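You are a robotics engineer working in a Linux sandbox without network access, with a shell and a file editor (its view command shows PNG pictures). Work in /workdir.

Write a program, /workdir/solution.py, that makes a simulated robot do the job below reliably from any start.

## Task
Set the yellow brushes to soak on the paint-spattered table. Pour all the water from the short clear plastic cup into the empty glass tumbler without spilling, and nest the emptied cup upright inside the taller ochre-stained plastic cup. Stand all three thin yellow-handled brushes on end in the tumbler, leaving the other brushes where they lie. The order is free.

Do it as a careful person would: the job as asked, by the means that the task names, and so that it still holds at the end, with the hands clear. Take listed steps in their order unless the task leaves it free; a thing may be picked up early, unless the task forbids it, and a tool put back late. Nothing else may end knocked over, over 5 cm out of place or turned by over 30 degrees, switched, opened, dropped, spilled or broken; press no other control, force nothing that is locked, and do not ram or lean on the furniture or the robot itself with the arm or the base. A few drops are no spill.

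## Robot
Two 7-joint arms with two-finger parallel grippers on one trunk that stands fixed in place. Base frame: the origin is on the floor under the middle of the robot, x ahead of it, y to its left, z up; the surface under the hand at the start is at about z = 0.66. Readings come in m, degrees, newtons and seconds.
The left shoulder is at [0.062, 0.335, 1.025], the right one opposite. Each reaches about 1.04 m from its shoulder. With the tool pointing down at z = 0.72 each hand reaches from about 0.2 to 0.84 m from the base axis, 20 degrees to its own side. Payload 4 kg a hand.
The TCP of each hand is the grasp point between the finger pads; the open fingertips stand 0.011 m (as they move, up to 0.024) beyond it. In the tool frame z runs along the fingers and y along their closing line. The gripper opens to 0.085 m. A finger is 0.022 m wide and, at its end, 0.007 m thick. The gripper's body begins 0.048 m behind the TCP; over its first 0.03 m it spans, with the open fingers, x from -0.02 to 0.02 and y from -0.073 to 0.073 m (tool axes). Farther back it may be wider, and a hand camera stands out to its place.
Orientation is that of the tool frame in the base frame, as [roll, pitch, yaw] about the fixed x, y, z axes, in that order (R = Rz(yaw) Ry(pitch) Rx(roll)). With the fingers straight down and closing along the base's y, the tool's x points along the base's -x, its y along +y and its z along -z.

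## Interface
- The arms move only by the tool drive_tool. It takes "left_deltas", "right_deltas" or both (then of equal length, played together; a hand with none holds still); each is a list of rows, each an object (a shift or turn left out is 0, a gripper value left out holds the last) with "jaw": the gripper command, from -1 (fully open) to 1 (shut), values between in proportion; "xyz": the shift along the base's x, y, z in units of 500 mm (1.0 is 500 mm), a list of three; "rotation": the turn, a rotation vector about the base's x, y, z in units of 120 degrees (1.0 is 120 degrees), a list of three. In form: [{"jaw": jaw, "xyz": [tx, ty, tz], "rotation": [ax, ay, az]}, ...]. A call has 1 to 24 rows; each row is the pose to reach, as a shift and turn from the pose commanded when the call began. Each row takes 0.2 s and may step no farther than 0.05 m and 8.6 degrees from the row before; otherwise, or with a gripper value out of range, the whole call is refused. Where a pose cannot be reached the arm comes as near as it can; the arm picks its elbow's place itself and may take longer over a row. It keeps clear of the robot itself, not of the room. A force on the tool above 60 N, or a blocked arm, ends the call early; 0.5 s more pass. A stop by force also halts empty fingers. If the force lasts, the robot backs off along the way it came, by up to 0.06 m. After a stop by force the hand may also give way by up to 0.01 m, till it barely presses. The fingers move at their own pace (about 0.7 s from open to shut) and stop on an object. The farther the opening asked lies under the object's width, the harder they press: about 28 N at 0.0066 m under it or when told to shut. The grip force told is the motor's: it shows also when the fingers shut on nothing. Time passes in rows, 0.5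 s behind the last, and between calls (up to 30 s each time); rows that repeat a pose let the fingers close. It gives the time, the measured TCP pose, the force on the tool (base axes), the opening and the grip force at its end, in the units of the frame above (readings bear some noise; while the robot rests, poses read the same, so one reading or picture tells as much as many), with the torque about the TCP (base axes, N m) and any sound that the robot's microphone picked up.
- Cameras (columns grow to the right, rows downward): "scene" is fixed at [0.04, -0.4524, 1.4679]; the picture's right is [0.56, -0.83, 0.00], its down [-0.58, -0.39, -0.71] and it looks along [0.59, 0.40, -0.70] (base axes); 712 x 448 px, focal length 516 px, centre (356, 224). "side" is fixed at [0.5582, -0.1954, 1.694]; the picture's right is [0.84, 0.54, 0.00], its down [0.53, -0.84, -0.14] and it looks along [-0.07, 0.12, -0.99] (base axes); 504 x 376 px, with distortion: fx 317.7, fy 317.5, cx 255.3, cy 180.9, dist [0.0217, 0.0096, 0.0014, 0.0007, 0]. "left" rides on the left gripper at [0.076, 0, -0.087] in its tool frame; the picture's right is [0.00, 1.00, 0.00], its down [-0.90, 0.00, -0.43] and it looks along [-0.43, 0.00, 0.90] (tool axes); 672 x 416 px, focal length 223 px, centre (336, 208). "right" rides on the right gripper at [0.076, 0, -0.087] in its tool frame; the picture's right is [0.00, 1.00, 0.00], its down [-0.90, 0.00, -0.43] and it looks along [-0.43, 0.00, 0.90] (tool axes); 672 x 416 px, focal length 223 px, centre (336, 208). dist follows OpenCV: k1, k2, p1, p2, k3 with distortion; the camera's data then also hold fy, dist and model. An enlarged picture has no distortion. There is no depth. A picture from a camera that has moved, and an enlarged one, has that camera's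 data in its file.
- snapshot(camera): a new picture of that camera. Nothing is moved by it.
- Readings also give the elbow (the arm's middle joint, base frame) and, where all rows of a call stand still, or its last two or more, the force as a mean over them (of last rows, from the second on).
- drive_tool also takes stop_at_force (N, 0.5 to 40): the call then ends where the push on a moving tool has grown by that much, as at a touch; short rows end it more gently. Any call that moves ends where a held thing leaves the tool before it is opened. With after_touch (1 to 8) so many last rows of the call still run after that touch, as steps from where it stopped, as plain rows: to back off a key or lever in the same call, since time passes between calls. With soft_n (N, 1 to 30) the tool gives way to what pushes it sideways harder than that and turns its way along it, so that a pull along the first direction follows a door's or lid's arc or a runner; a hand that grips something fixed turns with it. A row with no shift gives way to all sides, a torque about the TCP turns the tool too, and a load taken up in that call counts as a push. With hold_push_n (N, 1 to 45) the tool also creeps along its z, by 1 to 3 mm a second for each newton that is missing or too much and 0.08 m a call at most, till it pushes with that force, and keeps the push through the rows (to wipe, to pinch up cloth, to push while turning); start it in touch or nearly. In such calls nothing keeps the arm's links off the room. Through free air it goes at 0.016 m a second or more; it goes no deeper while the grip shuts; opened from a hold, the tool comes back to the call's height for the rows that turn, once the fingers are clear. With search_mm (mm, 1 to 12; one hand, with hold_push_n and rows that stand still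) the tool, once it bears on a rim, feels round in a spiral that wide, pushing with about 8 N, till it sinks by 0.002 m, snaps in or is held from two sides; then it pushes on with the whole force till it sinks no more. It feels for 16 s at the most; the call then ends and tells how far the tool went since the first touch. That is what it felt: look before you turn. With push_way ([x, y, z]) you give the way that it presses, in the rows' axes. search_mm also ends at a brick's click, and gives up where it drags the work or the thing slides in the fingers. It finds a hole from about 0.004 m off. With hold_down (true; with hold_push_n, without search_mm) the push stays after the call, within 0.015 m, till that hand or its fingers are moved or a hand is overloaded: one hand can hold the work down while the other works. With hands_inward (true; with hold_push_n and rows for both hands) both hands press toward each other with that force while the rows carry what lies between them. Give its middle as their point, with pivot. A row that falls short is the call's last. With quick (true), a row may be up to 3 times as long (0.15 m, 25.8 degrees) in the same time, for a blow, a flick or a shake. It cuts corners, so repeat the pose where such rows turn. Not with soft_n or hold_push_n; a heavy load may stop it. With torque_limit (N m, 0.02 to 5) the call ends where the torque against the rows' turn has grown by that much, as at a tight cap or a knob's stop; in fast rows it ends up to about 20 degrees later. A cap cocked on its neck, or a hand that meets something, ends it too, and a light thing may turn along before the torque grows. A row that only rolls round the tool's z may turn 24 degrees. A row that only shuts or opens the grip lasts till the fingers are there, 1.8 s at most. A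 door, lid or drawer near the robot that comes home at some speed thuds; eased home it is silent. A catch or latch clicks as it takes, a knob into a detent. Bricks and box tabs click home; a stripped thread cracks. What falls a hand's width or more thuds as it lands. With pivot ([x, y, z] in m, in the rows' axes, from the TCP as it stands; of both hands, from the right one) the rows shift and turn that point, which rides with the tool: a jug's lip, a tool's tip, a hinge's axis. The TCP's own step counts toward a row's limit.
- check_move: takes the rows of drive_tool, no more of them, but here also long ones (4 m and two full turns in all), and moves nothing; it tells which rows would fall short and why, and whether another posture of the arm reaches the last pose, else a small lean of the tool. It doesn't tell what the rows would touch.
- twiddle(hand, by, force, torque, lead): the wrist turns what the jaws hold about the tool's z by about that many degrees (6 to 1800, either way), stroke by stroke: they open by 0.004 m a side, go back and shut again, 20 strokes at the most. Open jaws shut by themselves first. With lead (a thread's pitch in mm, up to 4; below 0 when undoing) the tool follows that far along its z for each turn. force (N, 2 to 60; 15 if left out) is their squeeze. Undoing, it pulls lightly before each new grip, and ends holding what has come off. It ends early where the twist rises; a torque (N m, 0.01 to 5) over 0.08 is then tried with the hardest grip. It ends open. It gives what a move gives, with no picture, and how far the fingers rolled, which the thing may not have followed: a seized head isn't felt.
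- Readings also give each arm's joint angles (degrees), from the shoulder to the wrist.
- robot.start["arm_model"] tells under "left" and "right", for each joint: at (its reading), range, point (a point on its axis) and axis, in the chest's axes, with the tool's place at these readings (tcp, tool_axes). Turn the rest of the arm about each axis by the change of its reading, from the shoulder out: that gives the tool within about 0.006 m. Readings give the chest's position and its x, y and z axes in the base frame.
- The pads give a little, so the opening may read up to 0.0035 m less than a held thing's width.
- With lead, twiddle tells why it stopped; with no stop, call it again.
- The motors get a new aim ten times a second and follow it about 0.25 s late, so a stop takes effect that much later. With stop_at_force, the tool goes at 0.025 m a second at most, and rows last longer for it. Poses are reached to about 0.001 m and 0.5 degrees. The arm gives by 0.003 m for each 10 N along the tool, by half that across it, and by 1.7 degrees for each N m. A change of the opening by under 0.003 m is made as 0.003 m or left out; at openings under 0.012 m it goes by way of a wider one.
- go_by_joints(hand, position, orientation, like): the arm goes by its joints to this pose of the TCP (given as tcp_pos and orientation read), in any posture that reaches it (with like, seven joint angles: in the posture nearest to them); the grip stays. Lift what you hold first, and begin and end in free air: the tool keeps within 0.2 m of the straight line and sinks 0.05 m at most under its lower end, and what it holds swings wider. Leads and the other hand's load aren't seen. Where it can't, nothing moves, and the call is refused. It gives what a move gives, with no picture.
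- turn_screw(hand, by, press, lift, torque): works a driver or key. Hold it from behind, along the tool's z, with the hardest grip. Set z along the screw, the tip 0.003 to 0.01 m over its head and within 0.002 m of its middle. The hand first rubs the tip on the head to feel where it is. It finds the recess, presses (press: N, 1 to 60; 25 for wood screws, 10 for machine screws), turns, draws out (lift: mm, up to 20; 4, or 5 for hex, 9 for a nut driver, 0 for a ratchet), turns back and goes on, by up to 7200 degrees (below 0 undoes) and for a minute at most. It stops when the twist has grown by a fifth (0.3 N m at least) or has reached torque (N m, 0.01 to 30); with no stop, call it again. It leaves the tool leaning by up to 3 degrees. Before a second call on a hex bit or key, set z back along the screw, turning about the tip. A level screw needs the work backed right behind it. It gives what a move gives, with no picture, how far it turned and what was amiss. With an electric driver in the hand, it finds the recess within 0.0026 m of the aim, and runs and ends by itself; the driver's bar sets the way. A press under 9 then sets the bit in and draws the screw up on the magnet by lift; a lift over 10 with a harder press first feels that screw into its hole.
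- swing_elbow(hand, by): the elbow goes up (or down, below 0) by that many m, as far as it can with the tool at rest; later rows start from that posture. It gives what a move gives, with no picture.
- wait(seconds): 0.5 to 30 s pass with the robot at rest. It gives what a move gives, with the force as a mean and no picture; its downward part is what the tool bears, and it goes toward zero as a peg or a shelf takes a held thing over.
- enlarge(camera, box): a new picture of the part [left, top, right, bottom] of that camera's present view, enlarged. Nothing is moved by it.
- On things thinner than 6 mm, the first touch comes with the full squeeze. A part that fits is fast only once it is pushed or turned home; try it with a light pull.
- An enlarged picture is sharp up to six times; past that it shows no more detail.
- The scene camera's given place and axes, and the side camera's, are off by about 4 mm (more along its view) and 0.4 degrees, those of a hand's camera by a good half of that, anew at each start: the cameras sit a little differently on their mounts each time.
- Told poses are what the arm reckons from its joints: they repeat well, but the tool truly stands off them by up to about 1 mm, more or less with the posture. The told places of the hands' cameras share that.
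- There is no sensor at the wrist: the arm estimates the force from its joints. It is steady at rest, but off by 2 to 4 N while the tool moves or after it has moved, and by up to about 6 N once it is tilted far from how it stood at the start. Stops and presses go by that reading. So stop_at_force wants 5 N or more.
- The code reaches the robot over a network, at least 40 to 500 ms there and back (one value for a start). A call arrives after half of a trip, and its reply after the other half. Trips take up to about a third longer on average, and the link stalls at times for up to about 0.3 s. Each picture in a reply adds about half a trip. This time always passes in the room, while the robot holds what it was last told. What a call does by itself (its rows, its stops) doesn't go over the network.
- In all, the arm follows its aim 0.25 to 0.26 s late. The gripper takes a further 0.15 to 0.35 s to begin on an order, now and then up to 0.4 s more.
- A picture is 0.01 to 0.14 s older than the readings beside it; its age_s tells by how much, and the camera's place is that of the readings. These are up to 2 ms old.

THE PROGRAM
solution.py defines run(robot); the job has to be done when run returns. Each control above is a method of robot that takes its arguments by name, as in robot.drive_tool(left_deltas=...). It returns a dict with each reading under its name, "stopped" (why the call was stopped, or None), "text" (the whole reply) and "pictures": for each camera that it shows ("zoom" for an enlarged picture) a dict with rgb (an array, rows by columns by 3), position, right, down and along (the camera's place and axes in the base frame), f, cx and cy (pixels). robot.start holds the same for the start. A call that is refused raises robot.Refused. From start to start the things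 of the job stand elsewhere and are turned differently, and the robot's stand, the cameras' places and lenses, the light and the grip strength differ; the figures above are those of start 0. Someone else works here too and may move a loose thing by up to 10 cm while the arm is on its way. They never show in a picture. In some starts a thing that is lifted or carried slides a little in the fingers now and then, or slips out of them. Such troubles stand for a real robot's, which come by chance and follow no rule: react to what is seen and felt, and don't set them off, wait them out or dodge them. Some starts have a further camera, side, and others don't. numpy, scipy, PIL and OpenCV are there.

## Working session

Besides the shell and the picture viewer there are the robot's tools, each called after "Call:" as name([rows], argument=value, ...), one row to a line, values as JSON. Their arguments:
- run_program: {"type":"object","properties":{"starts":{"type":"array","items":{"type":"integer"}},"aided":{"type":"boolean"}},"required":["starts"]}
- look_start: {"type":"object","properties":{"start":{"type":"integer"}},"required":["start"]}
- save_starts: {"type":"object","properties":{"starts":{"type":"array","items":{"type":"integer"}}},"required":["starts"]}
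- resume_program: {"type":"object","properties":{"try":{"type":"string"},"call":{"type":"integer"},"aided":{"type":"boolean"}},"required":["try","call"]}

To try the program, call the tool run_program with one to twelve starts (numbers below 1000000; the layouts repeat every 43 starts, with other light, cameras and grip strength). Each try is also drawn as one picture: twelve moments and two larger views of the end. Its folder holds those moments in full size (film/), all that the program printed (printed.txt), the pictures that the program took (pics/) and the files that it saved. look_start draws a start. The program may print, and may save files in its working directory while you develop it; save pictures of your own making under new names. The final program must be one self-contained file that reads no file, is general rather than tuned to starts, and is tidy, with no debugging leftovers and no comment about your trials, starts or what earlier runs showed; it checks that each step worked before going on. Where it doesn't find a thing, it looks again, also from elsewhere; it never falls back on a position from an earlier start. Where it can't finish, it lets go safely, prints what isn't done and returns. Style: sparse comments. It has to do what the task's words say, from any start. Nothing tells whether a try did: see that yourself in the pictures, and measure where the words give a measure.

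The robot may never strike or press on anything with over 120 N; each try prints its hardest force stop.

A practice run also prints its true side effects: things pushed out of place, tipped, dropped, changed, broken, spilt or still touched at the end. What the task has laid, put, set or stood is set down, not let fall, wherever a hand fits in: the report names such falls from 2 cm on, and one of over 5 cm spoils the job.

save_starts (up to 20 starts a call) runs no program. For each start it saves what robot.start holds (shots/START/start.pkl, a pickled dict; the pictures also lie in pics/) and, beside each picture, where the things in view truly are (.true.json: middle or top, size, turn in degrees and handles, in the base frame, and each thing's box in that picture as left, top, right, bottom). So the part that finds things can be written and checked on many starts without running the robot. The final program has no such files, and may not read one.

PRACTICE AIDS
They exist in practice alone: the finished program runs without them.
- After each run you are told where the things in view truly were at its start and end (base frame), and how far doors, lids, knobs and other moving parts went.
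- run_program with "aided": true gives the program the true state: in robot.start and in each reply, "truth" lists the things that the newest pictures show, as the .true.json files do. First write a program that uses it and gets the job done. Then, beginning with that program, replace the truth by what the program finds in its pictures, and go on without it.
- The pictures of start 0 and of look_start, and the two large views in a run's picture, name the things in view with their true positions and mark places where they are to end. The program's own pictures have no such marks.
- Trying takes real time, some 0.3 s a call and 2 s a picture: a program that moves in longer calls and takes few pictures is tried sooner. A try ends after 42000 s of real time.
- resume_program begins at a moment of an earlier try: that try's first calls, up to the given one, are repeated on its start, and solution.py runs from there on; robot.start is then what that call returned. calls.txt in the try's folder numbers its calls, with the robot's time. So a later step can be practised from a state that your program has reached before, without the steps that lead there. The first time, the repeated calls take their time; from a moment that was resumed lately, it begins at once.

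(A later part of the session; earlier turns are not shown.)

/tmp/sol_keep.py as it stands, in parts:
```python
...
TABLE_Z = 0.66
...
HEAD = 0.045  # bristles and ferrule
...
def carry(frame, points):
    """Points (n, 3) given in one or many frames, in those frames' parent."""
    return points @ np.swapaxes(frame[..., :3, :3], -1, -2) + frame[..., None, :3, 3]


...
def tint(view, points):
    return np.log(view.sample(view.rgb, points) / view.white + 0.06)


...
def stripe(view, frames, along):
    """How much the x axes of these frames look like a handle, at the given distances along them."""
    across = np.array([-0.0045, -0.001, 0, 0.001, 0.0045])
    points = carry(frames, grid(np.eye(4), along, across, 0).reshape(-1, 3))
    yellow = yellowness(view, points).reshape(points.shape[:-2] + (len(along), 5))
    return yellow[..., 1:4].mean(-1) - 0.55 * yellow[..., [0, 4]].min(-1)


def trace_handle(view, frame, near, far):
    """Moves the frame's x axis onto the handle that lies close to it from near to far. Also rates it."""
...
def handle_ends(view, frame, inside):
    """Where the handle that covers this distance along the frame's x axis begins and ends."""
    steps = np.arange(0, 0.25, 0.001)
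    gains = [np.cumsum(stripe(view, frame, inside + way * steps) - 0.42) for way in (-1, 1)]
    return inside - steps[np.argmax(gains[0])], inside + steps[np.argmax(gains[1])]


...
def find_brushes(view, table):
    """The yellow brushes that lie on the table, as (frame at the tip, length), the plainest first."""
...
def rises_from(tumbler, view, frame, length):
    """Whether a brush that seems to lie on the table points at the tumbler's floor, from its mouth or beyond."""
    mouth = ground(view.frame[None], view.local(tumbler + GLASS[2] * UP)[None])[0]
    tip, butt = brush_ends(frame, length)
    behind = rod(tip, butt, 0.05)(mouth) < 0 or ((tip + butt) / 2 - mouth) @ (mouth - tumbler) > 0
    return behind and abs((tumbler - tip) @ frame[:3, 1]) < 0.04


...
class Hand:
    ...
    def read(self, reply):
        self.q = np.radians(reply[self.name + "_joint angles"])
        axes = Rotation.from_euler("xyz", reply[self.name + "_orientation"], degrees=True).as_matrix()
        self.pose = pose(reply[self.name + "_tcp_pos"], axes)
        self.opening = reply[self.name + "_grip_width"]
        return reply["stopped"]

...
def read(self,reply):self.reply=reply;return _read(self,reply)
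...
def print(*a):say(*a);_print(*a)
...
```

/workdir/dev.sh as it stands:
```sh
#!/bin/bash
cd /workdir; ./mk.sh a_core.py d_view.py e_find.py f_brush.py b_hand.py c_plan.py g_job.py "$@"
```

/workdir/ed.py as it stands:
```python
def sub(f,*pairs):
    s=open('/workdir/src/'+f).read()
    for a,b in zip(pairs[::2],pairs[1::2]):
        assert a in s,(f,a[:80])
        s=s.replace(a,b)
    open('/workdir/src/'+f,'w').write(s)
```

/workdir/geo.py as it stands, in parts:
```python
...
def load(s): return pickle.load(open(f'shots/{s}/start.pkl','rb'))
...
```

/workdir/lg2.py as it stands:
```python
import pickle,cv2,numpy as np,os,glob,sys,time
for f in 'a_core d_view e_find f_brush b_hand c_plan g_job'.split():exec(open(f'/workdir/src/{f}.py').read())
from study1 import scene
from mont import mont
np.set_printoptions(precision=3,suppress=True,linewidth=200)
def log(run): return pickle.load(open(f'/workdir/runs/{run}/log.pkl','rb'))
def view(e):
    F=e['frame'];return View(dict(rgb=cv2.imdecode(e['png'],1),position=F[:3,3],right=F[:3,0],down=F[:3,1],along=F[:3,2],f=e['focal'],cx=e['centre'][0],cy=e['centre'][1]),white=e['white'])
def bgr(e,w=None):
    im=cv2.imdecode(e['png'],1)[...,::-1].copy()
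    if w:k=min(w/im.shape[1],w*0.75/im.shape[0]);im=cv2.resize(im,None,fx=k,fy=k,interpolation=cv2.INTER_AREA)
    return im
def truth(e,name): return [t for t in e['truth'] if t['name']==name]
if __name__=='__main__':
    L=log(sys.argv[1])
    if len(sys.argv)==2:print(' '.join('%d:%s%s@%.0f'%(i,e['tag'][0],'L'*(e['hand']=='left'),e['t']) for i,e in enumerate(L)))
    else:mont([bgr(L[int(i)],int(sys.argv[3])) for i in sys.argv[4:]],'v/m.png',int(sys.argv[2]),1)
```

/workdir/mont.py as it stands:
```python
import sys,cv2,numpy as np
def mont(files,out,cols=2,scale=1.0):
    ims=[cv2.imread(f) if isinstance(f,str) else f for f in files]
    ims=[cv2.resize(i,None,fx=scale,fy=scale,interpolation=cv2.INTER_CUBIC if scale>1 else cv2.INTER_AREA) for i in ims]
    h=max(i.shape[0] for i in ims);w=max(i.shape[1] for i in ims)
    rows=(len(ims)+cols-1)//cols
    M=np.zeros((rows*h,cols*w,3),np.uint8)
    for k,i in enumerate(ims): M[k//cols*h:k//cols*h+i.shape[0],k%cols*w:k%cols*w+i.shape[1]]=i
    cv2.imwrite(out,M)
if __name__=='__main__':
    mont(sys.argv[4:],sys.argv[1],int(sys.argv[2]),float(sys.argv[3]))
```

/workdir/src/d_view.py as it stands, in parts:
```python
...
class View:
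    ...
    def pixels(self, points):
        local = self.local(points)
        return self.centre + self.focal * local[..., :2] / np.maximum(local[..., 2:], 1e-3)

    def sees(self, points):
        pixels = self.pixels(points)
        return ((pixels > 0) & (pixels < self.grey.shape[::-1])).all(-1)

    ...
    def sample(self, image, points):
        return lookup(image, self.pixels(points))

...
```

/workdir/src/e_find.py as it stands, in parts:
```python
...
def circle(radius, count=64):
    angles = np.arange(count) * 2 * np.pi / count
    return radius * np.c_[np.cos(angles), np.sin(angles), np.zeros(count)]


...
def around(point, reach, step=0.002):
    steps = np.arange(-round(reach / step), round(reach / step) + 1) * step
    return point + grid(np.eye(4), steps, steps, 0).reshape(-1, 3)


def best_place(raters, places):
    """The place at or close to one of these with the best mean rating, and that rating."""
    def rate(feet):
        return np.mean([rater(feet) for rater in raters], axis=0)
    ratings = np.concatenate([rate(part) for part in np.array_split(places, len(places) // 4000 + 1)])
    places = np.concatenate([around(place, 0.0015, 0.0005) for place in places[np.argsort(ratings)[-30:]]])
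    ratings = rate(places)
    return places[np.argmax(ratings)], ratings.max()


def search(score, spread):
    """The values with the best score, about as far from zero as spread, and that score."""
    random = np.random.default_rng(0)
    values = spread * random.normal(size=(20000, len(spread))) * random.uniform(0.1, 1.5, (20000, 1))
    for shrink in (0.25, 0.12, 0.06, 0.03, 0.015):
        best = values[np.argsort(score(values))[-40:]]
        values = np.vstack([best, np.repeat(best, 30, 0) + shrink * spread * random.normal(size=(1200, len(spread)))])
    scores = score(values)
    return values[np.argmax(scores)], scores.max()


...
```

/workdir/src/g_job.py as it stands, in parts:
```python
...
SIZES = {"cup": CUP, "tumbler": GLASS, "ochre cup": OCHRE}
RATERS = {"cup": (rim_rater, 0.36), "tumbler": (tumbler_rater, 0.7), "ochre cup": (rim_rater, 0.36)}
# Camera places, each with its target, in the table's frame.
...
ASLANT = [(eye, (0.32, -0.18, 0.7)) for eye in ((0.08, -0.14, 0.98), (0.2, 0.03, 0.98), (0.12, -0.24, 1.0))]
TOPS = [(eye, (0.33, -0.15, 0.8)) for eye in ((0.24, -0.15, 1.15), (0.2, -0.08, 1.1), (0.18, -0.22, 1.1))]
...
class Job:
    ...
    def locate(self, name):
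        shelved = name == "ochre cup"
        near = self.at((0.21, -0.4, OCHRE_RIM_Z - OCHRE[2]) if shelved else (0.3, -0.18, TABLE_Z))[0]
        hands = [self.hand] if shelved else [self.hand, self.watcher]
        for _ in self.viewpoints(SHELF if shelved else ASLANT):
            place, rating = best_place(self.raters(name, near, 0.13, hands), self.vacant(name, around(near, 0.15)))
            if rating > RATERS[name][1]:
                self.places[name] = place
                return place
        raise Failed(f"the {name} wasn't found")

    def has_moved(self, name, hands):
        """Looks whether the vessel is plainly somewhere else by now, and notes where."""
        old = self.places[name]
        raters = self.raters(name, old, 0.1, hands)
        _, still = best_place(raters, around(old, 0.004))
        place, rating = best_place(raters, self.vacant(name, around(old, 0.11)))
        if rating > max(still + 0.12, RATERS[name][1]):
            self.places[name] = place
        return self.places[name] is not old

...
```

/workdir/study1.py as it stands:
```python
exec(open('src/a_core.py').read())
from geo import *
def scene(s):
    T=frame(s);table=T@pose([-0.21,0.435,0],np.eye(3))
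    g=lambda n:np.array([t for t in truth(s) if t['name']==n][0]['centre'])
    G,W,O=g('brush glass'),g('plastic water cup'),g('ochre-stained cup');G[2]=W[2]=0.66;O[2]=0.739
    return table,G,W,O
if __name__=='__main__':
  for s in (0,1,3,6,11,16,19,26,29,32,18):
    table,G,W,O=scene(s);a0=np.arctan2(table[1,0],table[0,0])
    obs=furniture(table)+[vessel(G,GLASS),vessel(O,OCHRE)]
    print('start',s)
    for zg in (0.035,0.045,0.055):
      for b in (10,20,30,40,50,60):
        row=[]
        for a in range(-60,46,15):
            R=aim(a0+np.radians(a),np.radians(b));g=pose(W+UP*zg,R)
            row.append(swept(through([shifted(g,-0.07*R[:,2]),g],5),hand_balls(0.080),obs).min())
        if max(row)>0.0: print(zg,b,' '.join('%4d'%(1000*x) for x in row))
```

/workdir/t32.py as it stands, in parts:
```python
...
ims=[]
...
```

View /workdir/v/m.png

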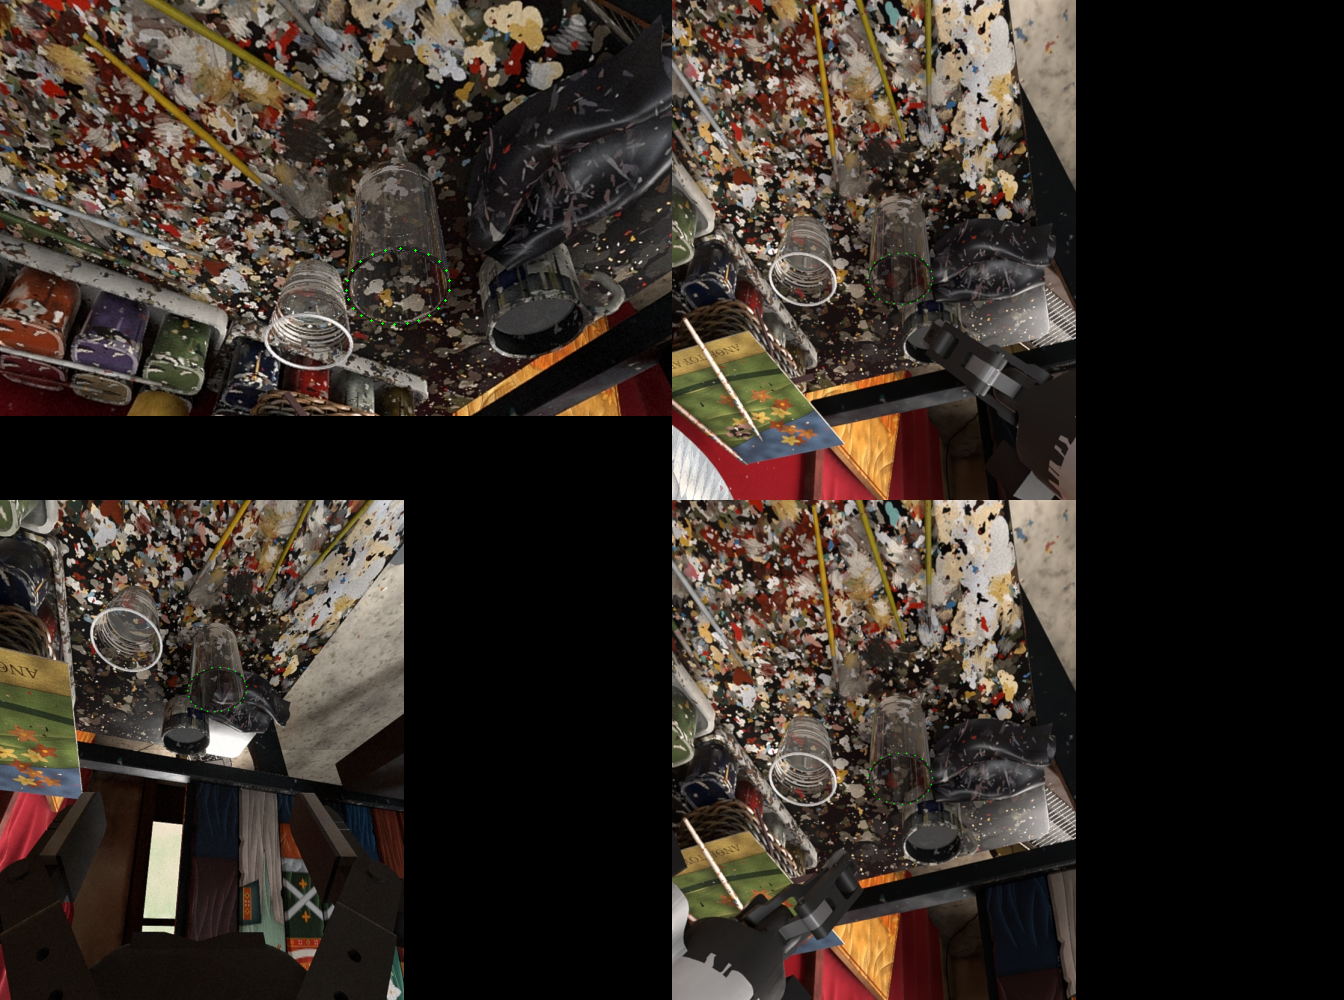

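```bash
cd /workdir && cat > t63.py <<'EOF'
from lg2 import *
def best2(raters, places):
    ratings = np.concatenate([sum(rater(part) for rater in raters) for part in np.array_split(places, len(places) // 4000 + 1)])
    close = np.array([around(place, 0.002, 0.0005) for place in places[np.argsort(ratings)[-20:]]])
    ratings = np.array([[rater(part) for rater in raters] for part in close])
    best = np.argmax(ratings.max(2).mean(1))
    return close[best, ratings[best].argmax(1)].mean(0), ratings[best].max(1).mean()
R=[]
for d in sorted(glob.glob('runs/*/log.pkl'))[::-1][int(sys.argv[1]):110:2]:
    run=d.split('/')[1]
    if int(run[:3])<22:continue
    L=log(run)
    for i in range(len(L)-1):
        a,b=L[i:i+2]
        if a['tag'][:2]==['locate','prepare']==b['tag'][:2] and a['hand']!=b['hand'] and 'ochre cup' in a['places']:
            name='tumbler' if 'cup' in a['places'] else 'cup'
            T=truth(a,'brush glass' if name=='tumbler' else 'plastic water cup')
            if not T:continue
            p=np.array([*T[0]['centre'][:2],TABLE_Z]);near=carry(a['table'],np.array([[0.3,-0.18,TABLE_Z]]))[0]
            ra=[RATERS[name][0](view(e),near,SIZES[name]) for e in (a,b)]
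            P=around(near,0.15)
            for o,pl in a['places'].items():P=P[np.linalg.norm(P-pl,axis=1)>0.06]
            dd=np.linalg.norm(P-p,axis=1);row=[name=='tumbler']
            for f in (best_place,best2):
                x,q=f(ra,P[dd<0.025]);xf,qf=f(ra,P[dd>0.025]);row+=[q,qf,1000*np.linalg.norm(x-p)]
            R.append(row)
pickle.dump(R,open('r%s.pkl'%sys.argv[1],'wb'))
EOF
(timeout 570 python t63.py 0 & timeout 570 python t63.py 1; wait); python - <<'EOF'
import pickle,numpy as np
R=np.array(sum([pickle.load(open(f'/workdir/r{k}.pkl','rb')) for k in (0,1)],[]))
for k in (0,1):
    X=R[R[:,0]==k];print(['cup','tumbler'][k],len(X))
    for o in (1,4):print(' true',np.sort(X[:,o])[:8].round(2),np.median(X[:,o]).round(2),'false',np.sort(X[:,o+1])[-5:].round(2),'err',np.percentile(X[:,o+2],[50,90,100]).round(1))
EOF
```

```text
cup 194
 true [0.37 0.37 0.39 0.39 0.43 0.43 0.44 0.45] 0.57 false [0.29 0.3  0.3  0.31 0.31] err [1.  1.8 3.1]
 true [0.46 0.47 0.51 0.51 0.53 0.53 0.53 0.53] 0.59 false [0.33 0.34 0.35 0.35 0.36] err [1.  1.9 3. ]
tumbler 105
 true [0.58 0.61 0.63 0.65 0.65 0.68 0.7  0.7 ] 0.85 false [0.45 0.46 0.46 0.52 0.52] err [1.2 2.5 3.9]
 true [0.7  0.72 0.72 0.72 0.73 0.74 0.76 0.79] 1.02 false [0.47 0.48 0.48 0.52 0.53] err [1.6 2.6 3.8]
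```

```bash
cd /workdir && python - <<'EOF'
from ed import sub
s=open('src/e_find.py').read()
i=s.index('def best_place');j=s.index('def search')
s=s[:i]+'''def best_place(raters, places):
    """The place at or close to one of these with the best mean rating, and that rating.
    Cameras disagree a little, so each rater may choose its own spot there."""
    parts = np.array_split(places, len(places) // 4000 + 1)
    ratings = np.concatenate([sum(rater(part) for rater in raters) for part in parts])
    spots = np.array([around(place, 0.002, 0.0005) for place in places[np.argsort(ratings)[-20:]]])
    ratings = np.array([[rater(part) for rater in raters] for part in spots])
    best = np.argmax(ratings.max(2).mean(1))
    return spots[best, ratings[best].argmax(1)].mean(0), ratings[best].max(1).mean()


'''+s[j:]
open('src/e_find.py','w').write(s)
sub('g_job.py','{"cup": (rim_rater, 0.36), "tumbler": (tumbler_rater, 0.7), "ochre cup": (rim_rater, 0.36)}','{"cup": (rim_rater, 0.39), "tumbler": (tumbler_rater, 0.62), "ochre cup": (rim_rater, 0.36)}',
'max(still + 0.12, RATERS[name][1])','max(still + 0.12, 1.1 * RATERS[name][1])',
'SHELF if shelved else ASLANT)','SHELF if shelved else ASLANT + TOPS)')
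EOF
sed -n '/^2[89][0-9] /,$p' runs/041_start149/say.txt | cut -c1-170; python lg2.py 041_start149; cat src/f_brush.py
```

```text
284 begin right ['stand_brush'] 84 cost -0.98 (min -1.14) [7, 47, -4, 131, 46, -73, -4] 0.9s
284 best_place has_moved<stand_brush n25 q0.85 err 2.7
284 best_place has_moved<stand_brush n12321 q0.85 err 2.7
301 begin right ['viewpoints'] 12 cost 0.00 (min 0.00) [58, 26, 67, 94, 149, -79, -60] 0.5s
301 best_place has_moved<survey n25 q0.86 err 2.7
301 best_place has_moved<survey n12321 q0.86 err 2.7
301 find_brushes survey<next_brush [((0.168), 0.5), ((0.165), 10.6)]
314 begin right ['pick_brush'] 25 cost -26.55 (min -26.55) [62, 59, 65, 103, 118, -62, -114] 0.2s
314 confirm 0.168 0.125 -1.1
316 confirm 0.168 0.125 False
318 Trying again: a brush isn't where it was
322 begin right ['viewpoints'] 12 cost 0.00 (min 0.00) [57, 25, 66, 94, 150, -78, -61] 0.2s
322 best_place has_moved<survey n25 q0.86 err 2.7
322 best_place has_moved<survey n12321 q0.86 err 2.7
322 find_brushes survey<next_brush [((0.167), 0.6)]
334 begin right ['pick_brush'] 24 cost -26.40 (min -26.40) [61, 58, 64, 103, 119, -61, -115] 0.2s
334 confirm 0.167 0.125 -0.9
337 confirm 0.167 0.125 False
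339 Trying again: a brush isn't where it was
342 begin right ['viewpoints'] 12 cost 0.00 (min 0.00) [62, 30, 62, 92, 146, -82, -73] 0.1s
342 best_place has_moved<survey n25 q0.86 err 2.4
342 best_place has_moved<survey n12321 q0.86 err 2.4
342 find_brushes survey<next_brush [((0.168), 0.9)]
355 begin right ['pick_brush'] 23 cost -25.20 (min -25.20) [60, 58, 63, 103, 120, -60, -116] 0.2s
355 confirm 0.168 0.125 -0.9
358 confirm 0.168 0.125 False
360 Trying again: a brush isn't where it was
365 begin right ['viewpoints'] 12 cost 0.00 (min 0.00) [58, 20, 66, 103, 160, -76, -61] 0.2s
365 best_place has_moved<survey n25 q0.85 err 2.7
365 best_place has_moved<survey n12321 q0.85 err 2.7
365 find_brushes survey<next_brush [((0.167), 0.7)]
379 begin right ['pick_brush'] 23 cost -21.73 (min -21.73) [59, 63, 64, 92, 130, -73, -126] 0.2s
379 confirm 0.167 0.110 -0.8
381 confirm 0.167 0.110 False
383 Trying again: a brush isn't where it was
392 begin right ['viewpoints'] 12 cost 0.00 (min 0.00) [55, 41, 65, 79, 147, -78, 16] 0.2s
392 best_place has_moved<survey n25 q0.86 err 2.7
392 best_place has_moved<survey n12321 q0.86 err 2.7
392 find_brushes survey<next_brush [((0.268), 67.3), ((0.167), 0.9), ((0.177), 110.4), ((0.232), 45.0)]
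411 begin right ['pick_brush'] 24 cost -23.90 (min -23.90) [53, 51, 48, 100, 132, -52, -126] 0.2s
411 confirm 0.167 0.140 -0.9
414 confirm 0.167 0.140 -0.7
432 begin right ['stand_brush'] 72 cost -0.43 (min -0.96) [75, 51, 17, 101, 77, 66, -147] 0.8s
432 best_place has_moved<stand_brush n25 q0.86 err 2.8
432 best_place has_moved<stand_brush n12321 q0.86 err 2.8
445 begin right ['viewpoints'] 12 cost 0.00 (min 0.00) [50, 15, 15, 96, 2, 68, -81] 0.1s
445 best_place has_moved<survey n25 q0.84 err 2.7
445 best_place has_moved<survey n12321 q0.84 err 2.7
445 find_brushes survey<next_brush [((0.221), 52.2), ((0.154), 14.4)]
450 begin right ['viewpoints'] 12 cost 0.00 (min 0.00) [50, 16, 14, 87, -1, 62, -82] 0.1s
450 count_standing sees_standing<survey 3
450 Done: pouring the water
450 Done: nesting the cup
450 Done: standing the brushes
0:settle_camerasL@0 1:settle_cameras@23 2:settle_cameras@30 3:settle_cameras@40 4:locate@51 5:locate@58 6:locateL@58 7:locate@60 8:locateL@60 9:locate@63 10:locateL@63 11:pick_cup@76 12:has_movedL@76 13:pick_cup@79 14:has_movedL@79 15:check_cup@83 16:check_cup@85 17:check_cup@88 18:check_cup@100 19:has_movedL@100 20:check_cup@104 21:check_cup@106 22:check_cup@110 23:check_cup@112 24:check_cup@116 25:check_cup@118 26:check_cup@121 27:check_cup@124 28:check_cup@139 29:check_cup@153 30:has_moved@153 31:has_movedL@153 32:check_cup@158 33:check_cup@160 34:sees_nested@178 35:has_movedL@182 36:surveyL@182 37:survey@182 38:confirm_brush@212 39:confirm_brush@215 40:has_movedL@231 41:has_movedL@248 42:surveyL@248 43:survey@248 44:confirm_brush@266 45:confirm_brush@268 46:has_movedL@284 47:has_movedL@301 48:surveyL@301 49:survey@301 50:confirm_brush@314 51:confirm_brush@316 52:has_movedL@322 53:surveyL@322 54:survey@322 55:confirm_brush@334 56:confirm_brush@337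 57:has_movedL@342 58:surveyL@342 59:survey@342 60:confirm_brush@355 61:confirm_brush@358 62:has_movedL@365 63:surveyL@365 64:survey@365 65:confirm_brush@379 66:confirm_brush@381 67:has_movedL@392 68:surveyL@392 69:survey@392 70:confirm_brush@411 71:confirm_brush@414 72:has_movedL@432 73:has_movedL@445 74:surveyL@445 75:survey@445 76:sees_standing@450 77:sees_standingL@450


# ---------------------------------------------------------------- brushes

def tint(view, points):
    return np.log(view.sample(view.rgb, points) / view.white + 0.06)


def yellowness(view, points):
    """From 0 to 1: how much the colour at these points is that of the handles."""
    r, g, b = np.moveaxis(tint(view, points), -1, 0)
    return np.clip((g - b - 0.25) / 0.35, 0, 1) * np.clip((0.28 - np.abs(r - g - 0.05)) / 0.1, 0, 1) * view.sees(points)


def stripe(view, frames, along):
    """How much the x axes of these frames look like a handle, at the given distances along them."""
    across = np.array([-0.0045, -0.001, 0, 0.001, 0.0045])
    points = carry(frames, grid(np.eye(4), along, across, 0).reshape(-1, 3))
    yellow = yellowness(view, points).reshape(points.shape[:-2] + (len(along), 5))
    return yellow[..., 1:4].mean(-1) - 0.55 * yellow[..., [0, 4]].min(-1)


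def trace_handle(view, frame, near, far):
    """Moves the frame's x axis onto the handle that lies close to it from near to far. Also rates it."""
    steps = np.array([(0, shift, 0, 0, 0, angle) for shift in np.linspace(-0.005, 0.005, 21)
                      for angle in np.radians(np.linspace(-3, 3, 21))])
    middle = level(((near + far) / 2, 0), 0)
    ratings = stripe(view, frame @ middle @ nudge(steps), np.arange(near, far, 0.002) - middle[0, 3]).mean(1)
    best = np.average(steps, 0, np.exp((ratings - ratings.max()) / 0.03))
    return frame @ middle @ nudge(best[None])[0] @ np.linalg.inv(middle), ratings.max()


def handle_ends(view, frame, inside):
    """Where the handle that covers this distance along the frame's x axis begins and ends."""
    steps = np.arange(0, 0.25, 0.001)
    gains = [np.cumsum(stripe(view, frame, inside + way * steps) - 0.42) for way in (-1, 1)]
    return inside - steps[np.argmax(gains[0])], inside + steps[np.argmax(gains[1])]


def headedness(view, end):
    """Rates an end of a handle, out of which the frame's x axis points, as the one with the head:
    it is the thicker one, and a plain grey ferrule and dark bristles follow it."""
    along = np.arange(-0.025, 0.04, 0.001)
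    colour = tint(view, grid(end, along, np.array([-0.0007, 0, 0.0007]), 0)).mean(1)
    colour -= np.median(colour[:22, :2])
    ferrule, bristles = colour[27:51] - (-0.2, -0.15, -0.08), colour[55:64] + 0.8
    flaws = [(np.abs(ferrule).mean(1), 0.5), (2 * ferrule.std(1), 0.4), (0.5 * np.abs(bristles).mean(1), 0.35),
             (2 * np.abs(ferrule[3:] - ferrule[:-3]).mean(1), 0.6)]
    width = np.median(yellowness(view, grid(end, along[5:23], np.linspace(-0.003, 0.003, 25), 0)), 0).mean()
    return width - sum(np.minimum(flaw, most).mean() for flaw, most in flaws)


def find_brushes(view, table):
    """The yellow brushes that lie on the table, as (frame at the tip, length), the plainest first."""
    middle = table @ pose([0.23, -0.17, TABLE_Z + BRUSH_RADIUS], np.eye(3))
    steps = np.arange(-0.33, 0.33, 0.001)
    yellow = yellowness(view, grid(middle, steps, steps, 0)).astype(np.float32)
    yellow[np.abs(steps) > 0.27], yellow[:, np.abs(steps) > 0.195] = 0, 0
    spots = []
    for degrees in range(180):
        turned = cv2.warpAffine(yellow, cv2.getRotationMatrix2D((330, 330), -degrees, 1), yellow.shape)
        ridge = cv2.blur(turned, (3, 1)) - 0.55 * np.minimum(np.roll(turned, 5, 1), np.roll(turned, -5, 1))
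        fit = cv2.blur(ridge, (1, 100))
        for i, j in zip(*np.nonzero((fit > 0.4) & (fit == cv2.dilate(fit, np.ones((61, 9)))))):
            spots.append((fit[i, j], middle @ level((0, 0), np.radians(degrees)) @ level((steps[i], steps[j]), 0)))
    brushes = []
    for _, frame in sorted(spots, key=lambda spot: -spot[0]):
        points = carry(frame, np.linspace([-0.05, 0, 0], [0.05, 0, 0], 10))
        if any(np.sum(rod(*brush_ends(*brush), 0.006)(points) < 0) > 3 for brush in brushes):
            continue
        near, far = -0.05, 0.05
        for _ in range(2):
            frame, rating = trace_handle(view, frame, min(near, -0.04), max(far, 0.04))
            near, far = handle_ends(view, frame, 0)
            if rating < 0.5:
                break
        if rating > 0.5 and 0.09 < far - near < 0.26:
            if headedness(view, frame @ level((far, 0), 0)) > headedness(view, frame @ level((near, 0), np.pi)):
                frame, near, far = frame @ level((0, 0), np.pi), -far, -near
            brushes.append((frame @ level((near - HEAD, 0), 0), far - near + HEAD))
    return [(frame, length) for frame, length in brushes
            if view.shows(carry(frame, np.linspace([HEAD - 0.02, 0, 0], [length + 0.005, 0, 0], 10)))]


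def brush_ends(frame, length):
    return frame[:3, 3], frame[:3, 3] + length * frame[:3, 0]


def neighbours(brush, lying):
    return [rod(*brush_ends(*other), BRUSH_RADIUS) for other in lying if other is not brush]


def rises_from(tumbler, view, frame, length):
    """Whether a brush that seems to lie on the table points at the tumbler's floor, from its mouth or beyond."""
    mouth = ground(view.frame[None], view.local(tumbler + GLASS[2] * UP)[None])[0]
    tip, butt = brush_ends(frame, length)
    behind = rod(tip, butt, 0.05)(mouth) < 0 or ((tip + butt) / 2 - mouth) @ (mouth - tumbler) > 0
    return behind and abs((tumbler - tip) @ frame[:3, 1]) < 0.04


def count_standing(top, side, tumbler):
    """How many handles rise from the tumbler's floor and lean on its rim. Two may lie side by side."""
    tips = around(tumbler + GLASS_FLOOR * UP, 0.028, 0.007)
    tips = tips[np.linalg.norm(tips - tumbler, axis=1) < 0.031]
    rests = tumbler + GLASS[2] * UP + np.vstack([circle(radius, 240) for radius in (0.021, 0.025, 0.029)])
    handles = tips[:, None, None] + unit(rests - tips[:, None])[:, :, None] * np.linspace(0.105, 0.155, 16)[:, None]
    handles = handles.reshape(-1, 16, 3)
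    ratings = yellowness(top, handles).mean(1) * (yellowness(side, handles).mean(1) > 0.5)
    lines = top.pixels(handles[np.argsort(-ratings)[:np.sum(ratings > 0.75)]]) / top.scale(tumbler + 0.13 * UP)
    count = 0
    while len(lines):
        x, y = unit(lines[0, -1] - lines[0, 0])
        offsets = (lines[:, 8] - lines[0, 8]) @ [y, -x]
        bundle = np.abs(offsets) < 0.0075
        count += np.searchsorted([0.0015, 0.006], np.ptp(offsets[bundle]))
        lines = lines[~bundle]
    return count
```

```bash
cd /workdir && cat > t64.py <<'EOF'
from lg2 import *
L=log(sys.argv[1]);ims=[]
for i in map(int,sys.argv[2:]):
    e=L[i];v=view(e);frame,reach,end=e['args'];way=np.sign(end-reach)
    traced, rating = trace_handle(v, frame, *sorted((reach - 0.03 * way, end - 0.005 * way)))
    print(i,rating,handle_ends(v,traced,reach),reach,end)
    al=np.arange(reach-0.03,end,0.004);print(stripe(v,traced,al).round(1));print(tint(v,carry(traced,np.c_[al,0*al,0*al])).T.round(1),v.white,v.sample(v.rgb,carry(traced,np.c_[al,0*al,0*al]))[::4].round().tolist())
    im=bgr(e)
    for pp in v.pixels(carry(traced,np.c_[al,0*al+0.005,0*al])):cv2.circle(im,tuple(pp.astype(int).tolist()),1,(0,255,0),-1)
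    ims.append(im)
mont(ims,'v/m.png',2,1)
EOF
python t64.py 041_start149 50 51 66 71
```

```text
50 0.9954104 (np.float64(0.044), np.float64(0.168)) 0.125 0.16799999999999998
[1. 1. 1. 1. 1. 1. 1. 1. 1. 1. 1. 1. 1. 1. 1. 1. 1. 1. 1.]
[[ 0.3  0.3  0.3  0.3  0.4  0.4  0.4  0.4  0.4  0.4  0.3  0.3  0.3  0.3  0.4  0.3  0.3  0.3  0.3]
 [ 0.2  0.3  0.2  0.3  0.3  0.4  0.3  0.3  0.3  0.3  0.3  0.2  0.2  0.2  0.3  0.2  0.2  0.2  0.2]
 [-0.6 -0.4 -0.5 -0.4 -0.3 -0.2 -0.2 -0.2 -0.2 -0.3 -0.4 -0.5 -0.7 -0.7 -0.6 -0.8 -0.7 -0.8 -0.8]] [73.058 64.126 56.125] [[94.0, 74.0, 28.0], [106.0, 81.0, 36.0], [106.0, 84.0, 41.0], [96.0, 74.0, 24.0], [98.0, 77.0, 24.0]]
51 0.5566406 (np.float64(0.068), np.float64(0.129)) 0.125 0.16799999999999998
[1.  1.  1.  1.  1.  1.  1.  0.7 0.6 0.3 0.1 0.2 0.1 0.  0.  0.2 0.2 0.  0. ]
[[ 0.3  0.2  0.2  0.1  0.2  0.1 -0.1 -0.7 -0.9 -0.7 -0.7 -0.6 -0.6 -0.4 -0.4 -0.3 -0.3 -0.4 -0.3]
 [ 0.2  0.1  0.1  0.   0.1 -0.  -0.2 -0.8 -1.2 -1.  -1.  -0.9 -0.9 -0.7 -0.8 -0.6 -0.7 -0.8 -0.7]
 [-0.7 -0.8 -0.8 -1.  -1.  -1.1 -1.2 -2.1 -2.7 -2.1 -2.5 -1.8 -2.6 -1.7 -2.3 -1.7 -2.2 -2.7 -2.1]] [73.058 64.126 56.125] [[91.0, 71.0, 24.0], [81.0, 64.0, 18.0], [24.0, 16.0, 1.0], [38.0, 22.0, 1.0], [48.0, 29.0, 3.0]]
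66 0.45314714 (np.float64(0.056), np.float64(0.11)) 0.11 0.167
[1.  1.  1.  1.  1.  1.  1.  0.9 0.  0.  0.  0.1 0.  0.3 0.2 0.  0.3 0.1 0.  0.  0.1 0. ]
[[ 0.3  0.2  0.2  0.1  0.2  0.1 -0.  -0.5 -0.9 -0.8 -0.9 -0.9 -0.8 -0.7 -0.9 -0.7 -0.6 -0.5 -0.6 -0.7 -0.7 -0.5]
 [ 0.2  0.2  0.1  0.1  0.1  0.  -0.1 -0.7 -1.3 -1.2 -1.3 -1.3 -1.3 -1.2 -1.4 -1.1 -1.  -0.8 -1.  -1.1 -1.  -0.9]
 [-0.6 -0.6 -0.7 -0.7 -0.6 -0.7 -1.1 -1.9 -2.3 -2.4 -2.7 -2.4 -2.5 -2.3 -2.8 -2.8 -2.7 -1.9 -2.4 -2.5 -2.  -2.1]] [73.058 64.126 56.125] [[95.0, 76.0, 27.0], [85.0, 68.0, 28.0], [25.0, 14.0, 2.0], [30.0, 14.0, 1.0], [36.0, 20.0, 1.0], [31.0, 19.0, 4.0]]
71 0.6022247 (np.float64(0.06500000000000002), np.float64(0.14)) 0.14 0.167
[1.  1.  1.  1.  1.  1.  1.  1.  0.  0.  0.  0.  0.  0.2 0. ]
[[ 0.3  0.3  0.3  0.3  0.2  0.2 -0.1 -0.6 -1.  -0.9 -0.8 -0.6 -0.5 -0.4 -0.4]
 [ 0.2  0.2  0.2  0.2  0.1  0.1 -0.2 -0.8 -1.4 -1.3 -1.3 -1.1 -0.9 -0.7 -0.7]
 [-0.4 -0.5 -0.5 -0.4 -0.5 -0.5 -0.9 -2.1 -2.4 -2.2 -2.7 -2.3 -2.2 -2.5 -2.1]] [73.058 64.126 56.125] [[99.0, 78.0, 33.0], [89.0, 71.0, 31.0], [23.0, 12.0, 2.0], [40.0, 23.0, 3.0]]
```

View /workdir/v/m.png

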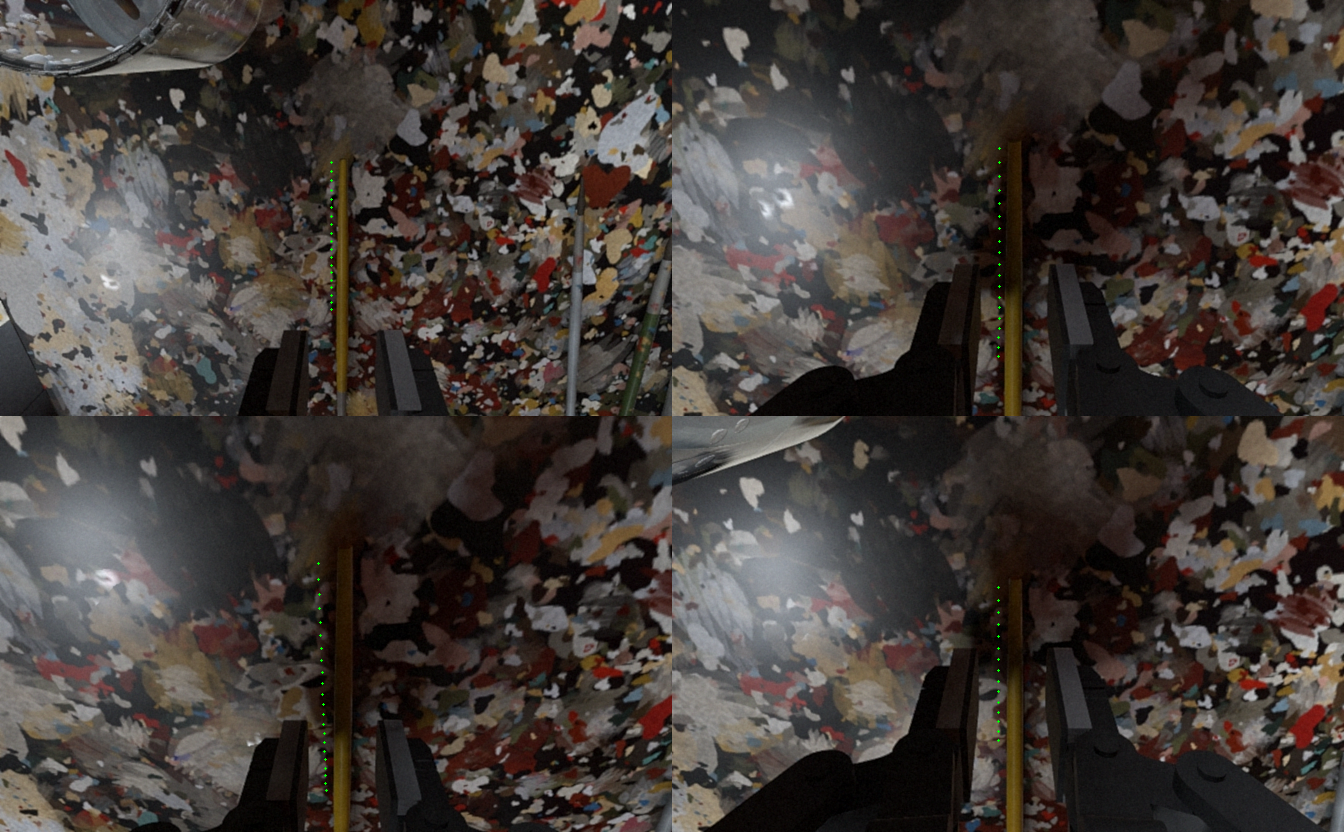

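```bash
cd /workdir && cat > t65.py <<'EOF'
import lg2
from lg2 import *
def mk(k,g0):
    def y(view, points):
        r, g, b = np.moveaxis(tint(view, points), -1, 0)
        hue = r - g - 0.05 - k * np.clip(g0 - g, 0, 1)
        return np.clip((g - b - 0.25) / 0.35, 0, 1) * np.clip((0.28 - np.abs(hue)) / 0.1, 0, 1) * view.sees(points)
    return y
V=[(0,0),(0.35,-0.3),(0.3,-0.2)]
R=[]
for d in sorted(glob.glob('runs/*/log.pkl')):
    run=d.split('/')[1]
    if int(run[:3])<25:continue
    for i,e in enumerate(log(run)):
        if 'args' not in e:continue
        v=view(e);frame,reach,end=e['args'];way=np.sign(end-reach);row=[]
        for a in V:
            lg2.yellowness=mk(*a)
            traced, rating = trace_handle(v, frame, *sorted((reach - 0.03 * way, end - 0.005 * way)))
            row+=[rating,1000*(handle_ends(v,traced,reach)[int(way>0)]-end)]
        T=truth(e,'fine brush');off=min([np.abs(carry(np.linalg.inv(frame),np.array([t['centre']]))[0,1]) for t in T]+[1])
        R.append(row)
        if min(row[0::2])<0.75 or max(np.abs(row[1::2]))>12:print(run,i,np.round(row,2),'off %.0f'%(1000*off))
print(len(R))
EOF
timeout 570 python t65.py
```

```text
026_start49 40 [  0. -44.   0. -44.   0. -44.] off 42
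026_start51 47 [  0.01 -42.     0.01 -42.     0.01 -42.  ] off 18
029_start55 45 [  0.01 -67.     0.01 -67.     0.01 -67.  ] off 84
029_start64 54 [ 0.8  -2.    0.75 -2.    0.74 -2.  ] off 1
029_start71 39 [  0.01 -86.     0.01 -86.     0.01 -86.  ] off 21
029_start71 44 [0.79 0.   0.68 3.   0.69 3.  ] off 1
029_start92 39 [0.82 0.   0.69 0.   0.69 0.  ] off 2
034_start107 93 [ 0.75 -1.    0.67 -1.    0.66 -1.  ] off 1
035_start47 51 [  0.04 -42.     0.05 -42.     0.05 -42.  ] off 30
035_start58 38 [ 0.96 16.    0.96 16.    0.96 16.  ] off 1
035_start58 39 [ 0.95 15.    0.92 15.    0.91 15.  ] off 0
035_start58 51 [0.69 6.   0.97 3.   0.98 3.  ] off 0
035_start62 51 [  0.82 -20.     0.98  -1.     0.98  -1.  ] off 1
035_start63 39 [ 0.78 -1.    0.75 -1.    0.75 -1.  ] off 1
035_start63 45 [  0.12 -68.     0.14 -68.     0.14 -68.  ] off 41
035_start65 45 [  0.27 -67.     0.28 -67.     0.29 -67.  ] off 14
035_start65 56 [  0.65 -38.     0.99   0.     0.99   0.  ] off 1
035_start65 61 [  0.65 -38.     1.     0.     0.99   0.  ] off 1
037_start97 65 [  0.03 -81.     0.03 -81.     0.03 -81.  ] off 35
038_start129 51 [  0.04 -41.     0.04 -41.     0.04 -41.  ] off 72
038_start133 39 [  0.31 -90.     0.32  22.     0.32  22.  ] off 9
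038_start138 44 [  0.04 -89.     0.07 -89.     0.07 -89.  ] off 35
038_start67 44 [  0.86 -30.     0.86 -30.     0.86 -30.  ] off 0
038_start67 48 [  0.87 -29.     0.87 -29.     0.87 -29.  ] off 0
038_start67 49 [  0.14 -96.     0.15 -96.     0.15 -96.  ] off 31
039_start147 39 [  0.1  -85.     0.11 -85.     0.11 -85.  ] off 37
039_start149 103 [  0.01 -89.     0.01 -89.     0.01 -89.  ] off 22
039_start153 44 [ 0.99 31.    0.99  1.    0.99  1.  ] off 0
039_start155 39 [  0.   -89.     0.01 -89.     0.01 -89.  ] off 41
039_start157 53 [ 0.06 80.    0.05 80.    0.05 80.  ] off 21
039_start159 39 [ 0.87 20.    0.84 20.    0.87 20.  ] off 1
039_start161 39 [0.83 0.   0.73 0.   0.72 0.  ] off 2
041_start142 39 [  0.12 -66.     0.21 -66.     0.21 -66.  ] off 9
041_start144 38 [ 0.96 16.    0.96 16.    0.96 16.  ] off 2
041_start144 39 [ 0.95 16.    0.95 16.    0.94 16.  ] off 0
041_start148 51 [  0.84 -21.     1.     0.     1.     0.  ] off 0
041_start149 51 [  0.56 -39.     1.     2.     1.     2.  ] off 0
041_start149 56 [  0.48 -42.     0.97   1.     0.94   1.  ] off 1
041_start149 61 [  0.52 -43.     0.99   2.     0.99   2.  ] off 1
041_start149 66 [  0.45 -57.     0.99   8.     0.98   0.  ] off 0
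041_start149 71 [  0.6 -27.    1.    4.    1.    4. ] off 0
041_start152 43 [ 0.98 17.    0.98 17.    0.98 17.  ] off 1
041_start152 44 [ 0.99 17.    0.98 17.    0.96 17.  ] off 0
041_start158 38 [ 1. 17.  1. 28.  1. 28.] off 0
041_start158 45 [ 0.68 -1.    0.99 -1.    0.99 -1.  ] off 1
041_start160 39 [0.84 0.   0.73 0.   0.74 0.  ] off 2
560
```

```bash
cd /workdir && python - <<'EOF'
s=open('t65.py').read()
s=s.replace("hue = r - g - 0.05 - k * np.clip(g0 - g, 0, 1)","hue = r - g - 0.05;hue=hue-np.clip(hue,0,k * np.clip(g0 - g, 0, 1))").replace("V=[(0,0),(0.35,-0.3),(0.3,-0.2)]","V=[(0,0),(0.3,-0.3),(0.35,-0.4)]").replace("if min(row[0::2])<0.75 or max(np.abs(row[1::2]))>12:","if off<0.004 and (min(row[0::2])<0.78 or max(np.abs(row[1::2]))>17):")
open('t65.py','w').write(s)
EOF
cat > t66.py <<'EOF'
import lg2
from lg2 import *
exec(open('t65.py').read().split('V=[')[0].split('import *')[1])
V=[(0,0),(0.3,-0.3)];S=np.zeros((len(V),4),int);n=0
for d in sorted(glob.glob('runs/*/log.pkl'))[::-1]:
    run=d.split('/')[1]
    if int(run[:3])<35:continue
    L=log(run)
    for i,e in enumerate(L):
        if e['tag'][0]!='survey' or L[i-1]['tag'][0]!='survey' or L[i-1]['hand']==e['hand'] or (i+1<len(L) and L[i+1]['tag'][0]=='survey'):continue
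        n+=1
        if n%2:continue
        v=view(e);w=view(L[i-1]);T=[np.array(t['centre']) for t in truth(e,'fine brush') if t['centre'][2]<0.67 and carry(np.linalg.inv(e['table']),np.array([t['centre']]))[0,1]>-0.27];res=[]
        for k,a in enumerate(V):
            lg2.yellowness=mk(*a)
            B=[(f,l) for f,l in find_brushes(v,e['table']) if trace_handle(w,f,HEAD,l)[1]>0.45 and not (e['standing'] and rises_from(e['places']['tumbler'],v,f,l))]
            er=[min([np.linalg.norm((f[:3,3]+l/2*f[:3,0]-t)[:2]) for t in T]+[1]) for f,l in B]
            r=[len(T),sum(x<0.008 for x in er),sum(0.008<=x<0.03 for x in er),sum(x>=0.03 for x in er)];S[k]+=r;res.append(r)
        if res[0]!=res[1]:print(run,i,np.array(res).tolist(),flush=True)
print(S)
EOF
(timeout 570 python t65.py > o1.txt & timeout 570 python t66.py > o2.txt; wait); cat o1.txt o2.txt
```

```text
029_start92 45 [0.75 0.   0.89 0.   0.89 0.  ] off 2
034_start107 93 [ 0.75 -1.    0.75 -1.    0.75 -1.  ] off 1
035_start58 51 [0.69 6.   0.98 3.   0.97 3.  ] off 0
035_start62 51 [  0.82 -20.     0.98  -1.     0.98  -1.  ] off 1
035_start65 56 [  0.65 -38.     0.99   0.     0.99   0.  ] off 1
035_start65 61 [  0.65 -38.     0.99   0.     0.99   0.  ] off 1
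038_start67 44 [  0.86 -30.     0.86 -30.     0.86 -30.  ] off 0
038_start67 48 [  0.87 -29.     0.87 -29.     0.87 -29.  ] off 0
039_start153 44 [ 0.99 31.    0.99  1.    0.99  1.  ] off 0
039_start159 39 [ 0.87 20.    0.93 20.    0.93 20.  ] off 1
041_start148 51 [  0.84 -21.     1.     0.     1.     0.  ] off 0
041_start149 51 [  0.56 -39.     0.99   2.     0.99   2.  ] off 0
041_start149 56 [  0.48 -42.     0.9    1.     0.92   1.  ] off 1
041_start149 61 [  0.52 -43.     0.98   1.     0.98   1.  ] off 1
041_start149 66 [  0.45 -57.     0.96   0.     0.96   0.  ] off 0
041_start149 71 [  0.6  -27.     0.99   4.     1.     4.  ] off 0
041_start158 38 [ 1. 17.  1. 28.  1. 28.] off 0
041_start158 45 [ 0.68 -1.    1.   -1.    1.   -1.  ] off 1
560
039_start153 37 [[3, 2, 1, 0], [3, 3, 0, 0]]
038_start67 43 [[2, 1, 1, 0], [2, 2, 0, 0]]
```

```bash
cd /workdir && python - <<'EOF'
from ed import sub
sub('f_brush.py','''    """From 0 to 1: how much the colour at these points is that of the handles."""
    r, g, b = np.moveaxis(tint(view, points), -1, 0)
    return np.clip((g - b - 0.25) / 0.35, 0, 1) * np.clip((0.28 - np.abs(r - g - 0.05)) / 0.1, 0, 1) * view.sees(points)''','''    """From 0 to 1: how much the colour at these points is that of the handles. In the shade it is browner."""
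    r, g, b = np.moveaxis(tint(view, points), -1, 0)
    off = np.maximum(g - r + 0.05, r - g - 0.05 - 0.3 * np.clip(-0.3 - g, 0, 1))
    return np.clip((g - b - 0.25) / 0.35, 0, 1) * np.clip((0.28 - off) / 0.1, 0, 1) * view.sees(points)''')
EOF
./dev.sh z_dev.py; grep -E "nest|STOP|check_cup" runs/041_start172/say.txt | cut -c1-150 | tail -9; python lg2.py 041_start172 2 672 29 32 33 34
```

```text
146 begin right ['nest'] 15 cost -1.77 (min -1.77) [32, 40, -11, 104, 73, 71, 16] 5.0s
146 fit_held_cup check_cup<nest q0.59 w0.0072 sunk 2.0 err 2.2
146 best_place has_moved<nest n25 q0.50 err 2.2
146 best_place has_moved<nest n12321 q0.50 err 2.2
150 fit_held_cup check_cup<nest q0.57 w0.0064 sunk 2.3 err 3.9
152 fit_held_cup check_cup<nest q0.58 w0.0064 sunk 2.5 err 3.7
170 best_place sees_nested<empty_and_nest n6875 q0.63 err 4.0
347 STOP go_by_joints stopped (right hand): the held thing left the tool; the commanded pose is now the measured one
411 Done: nesting the cup
```

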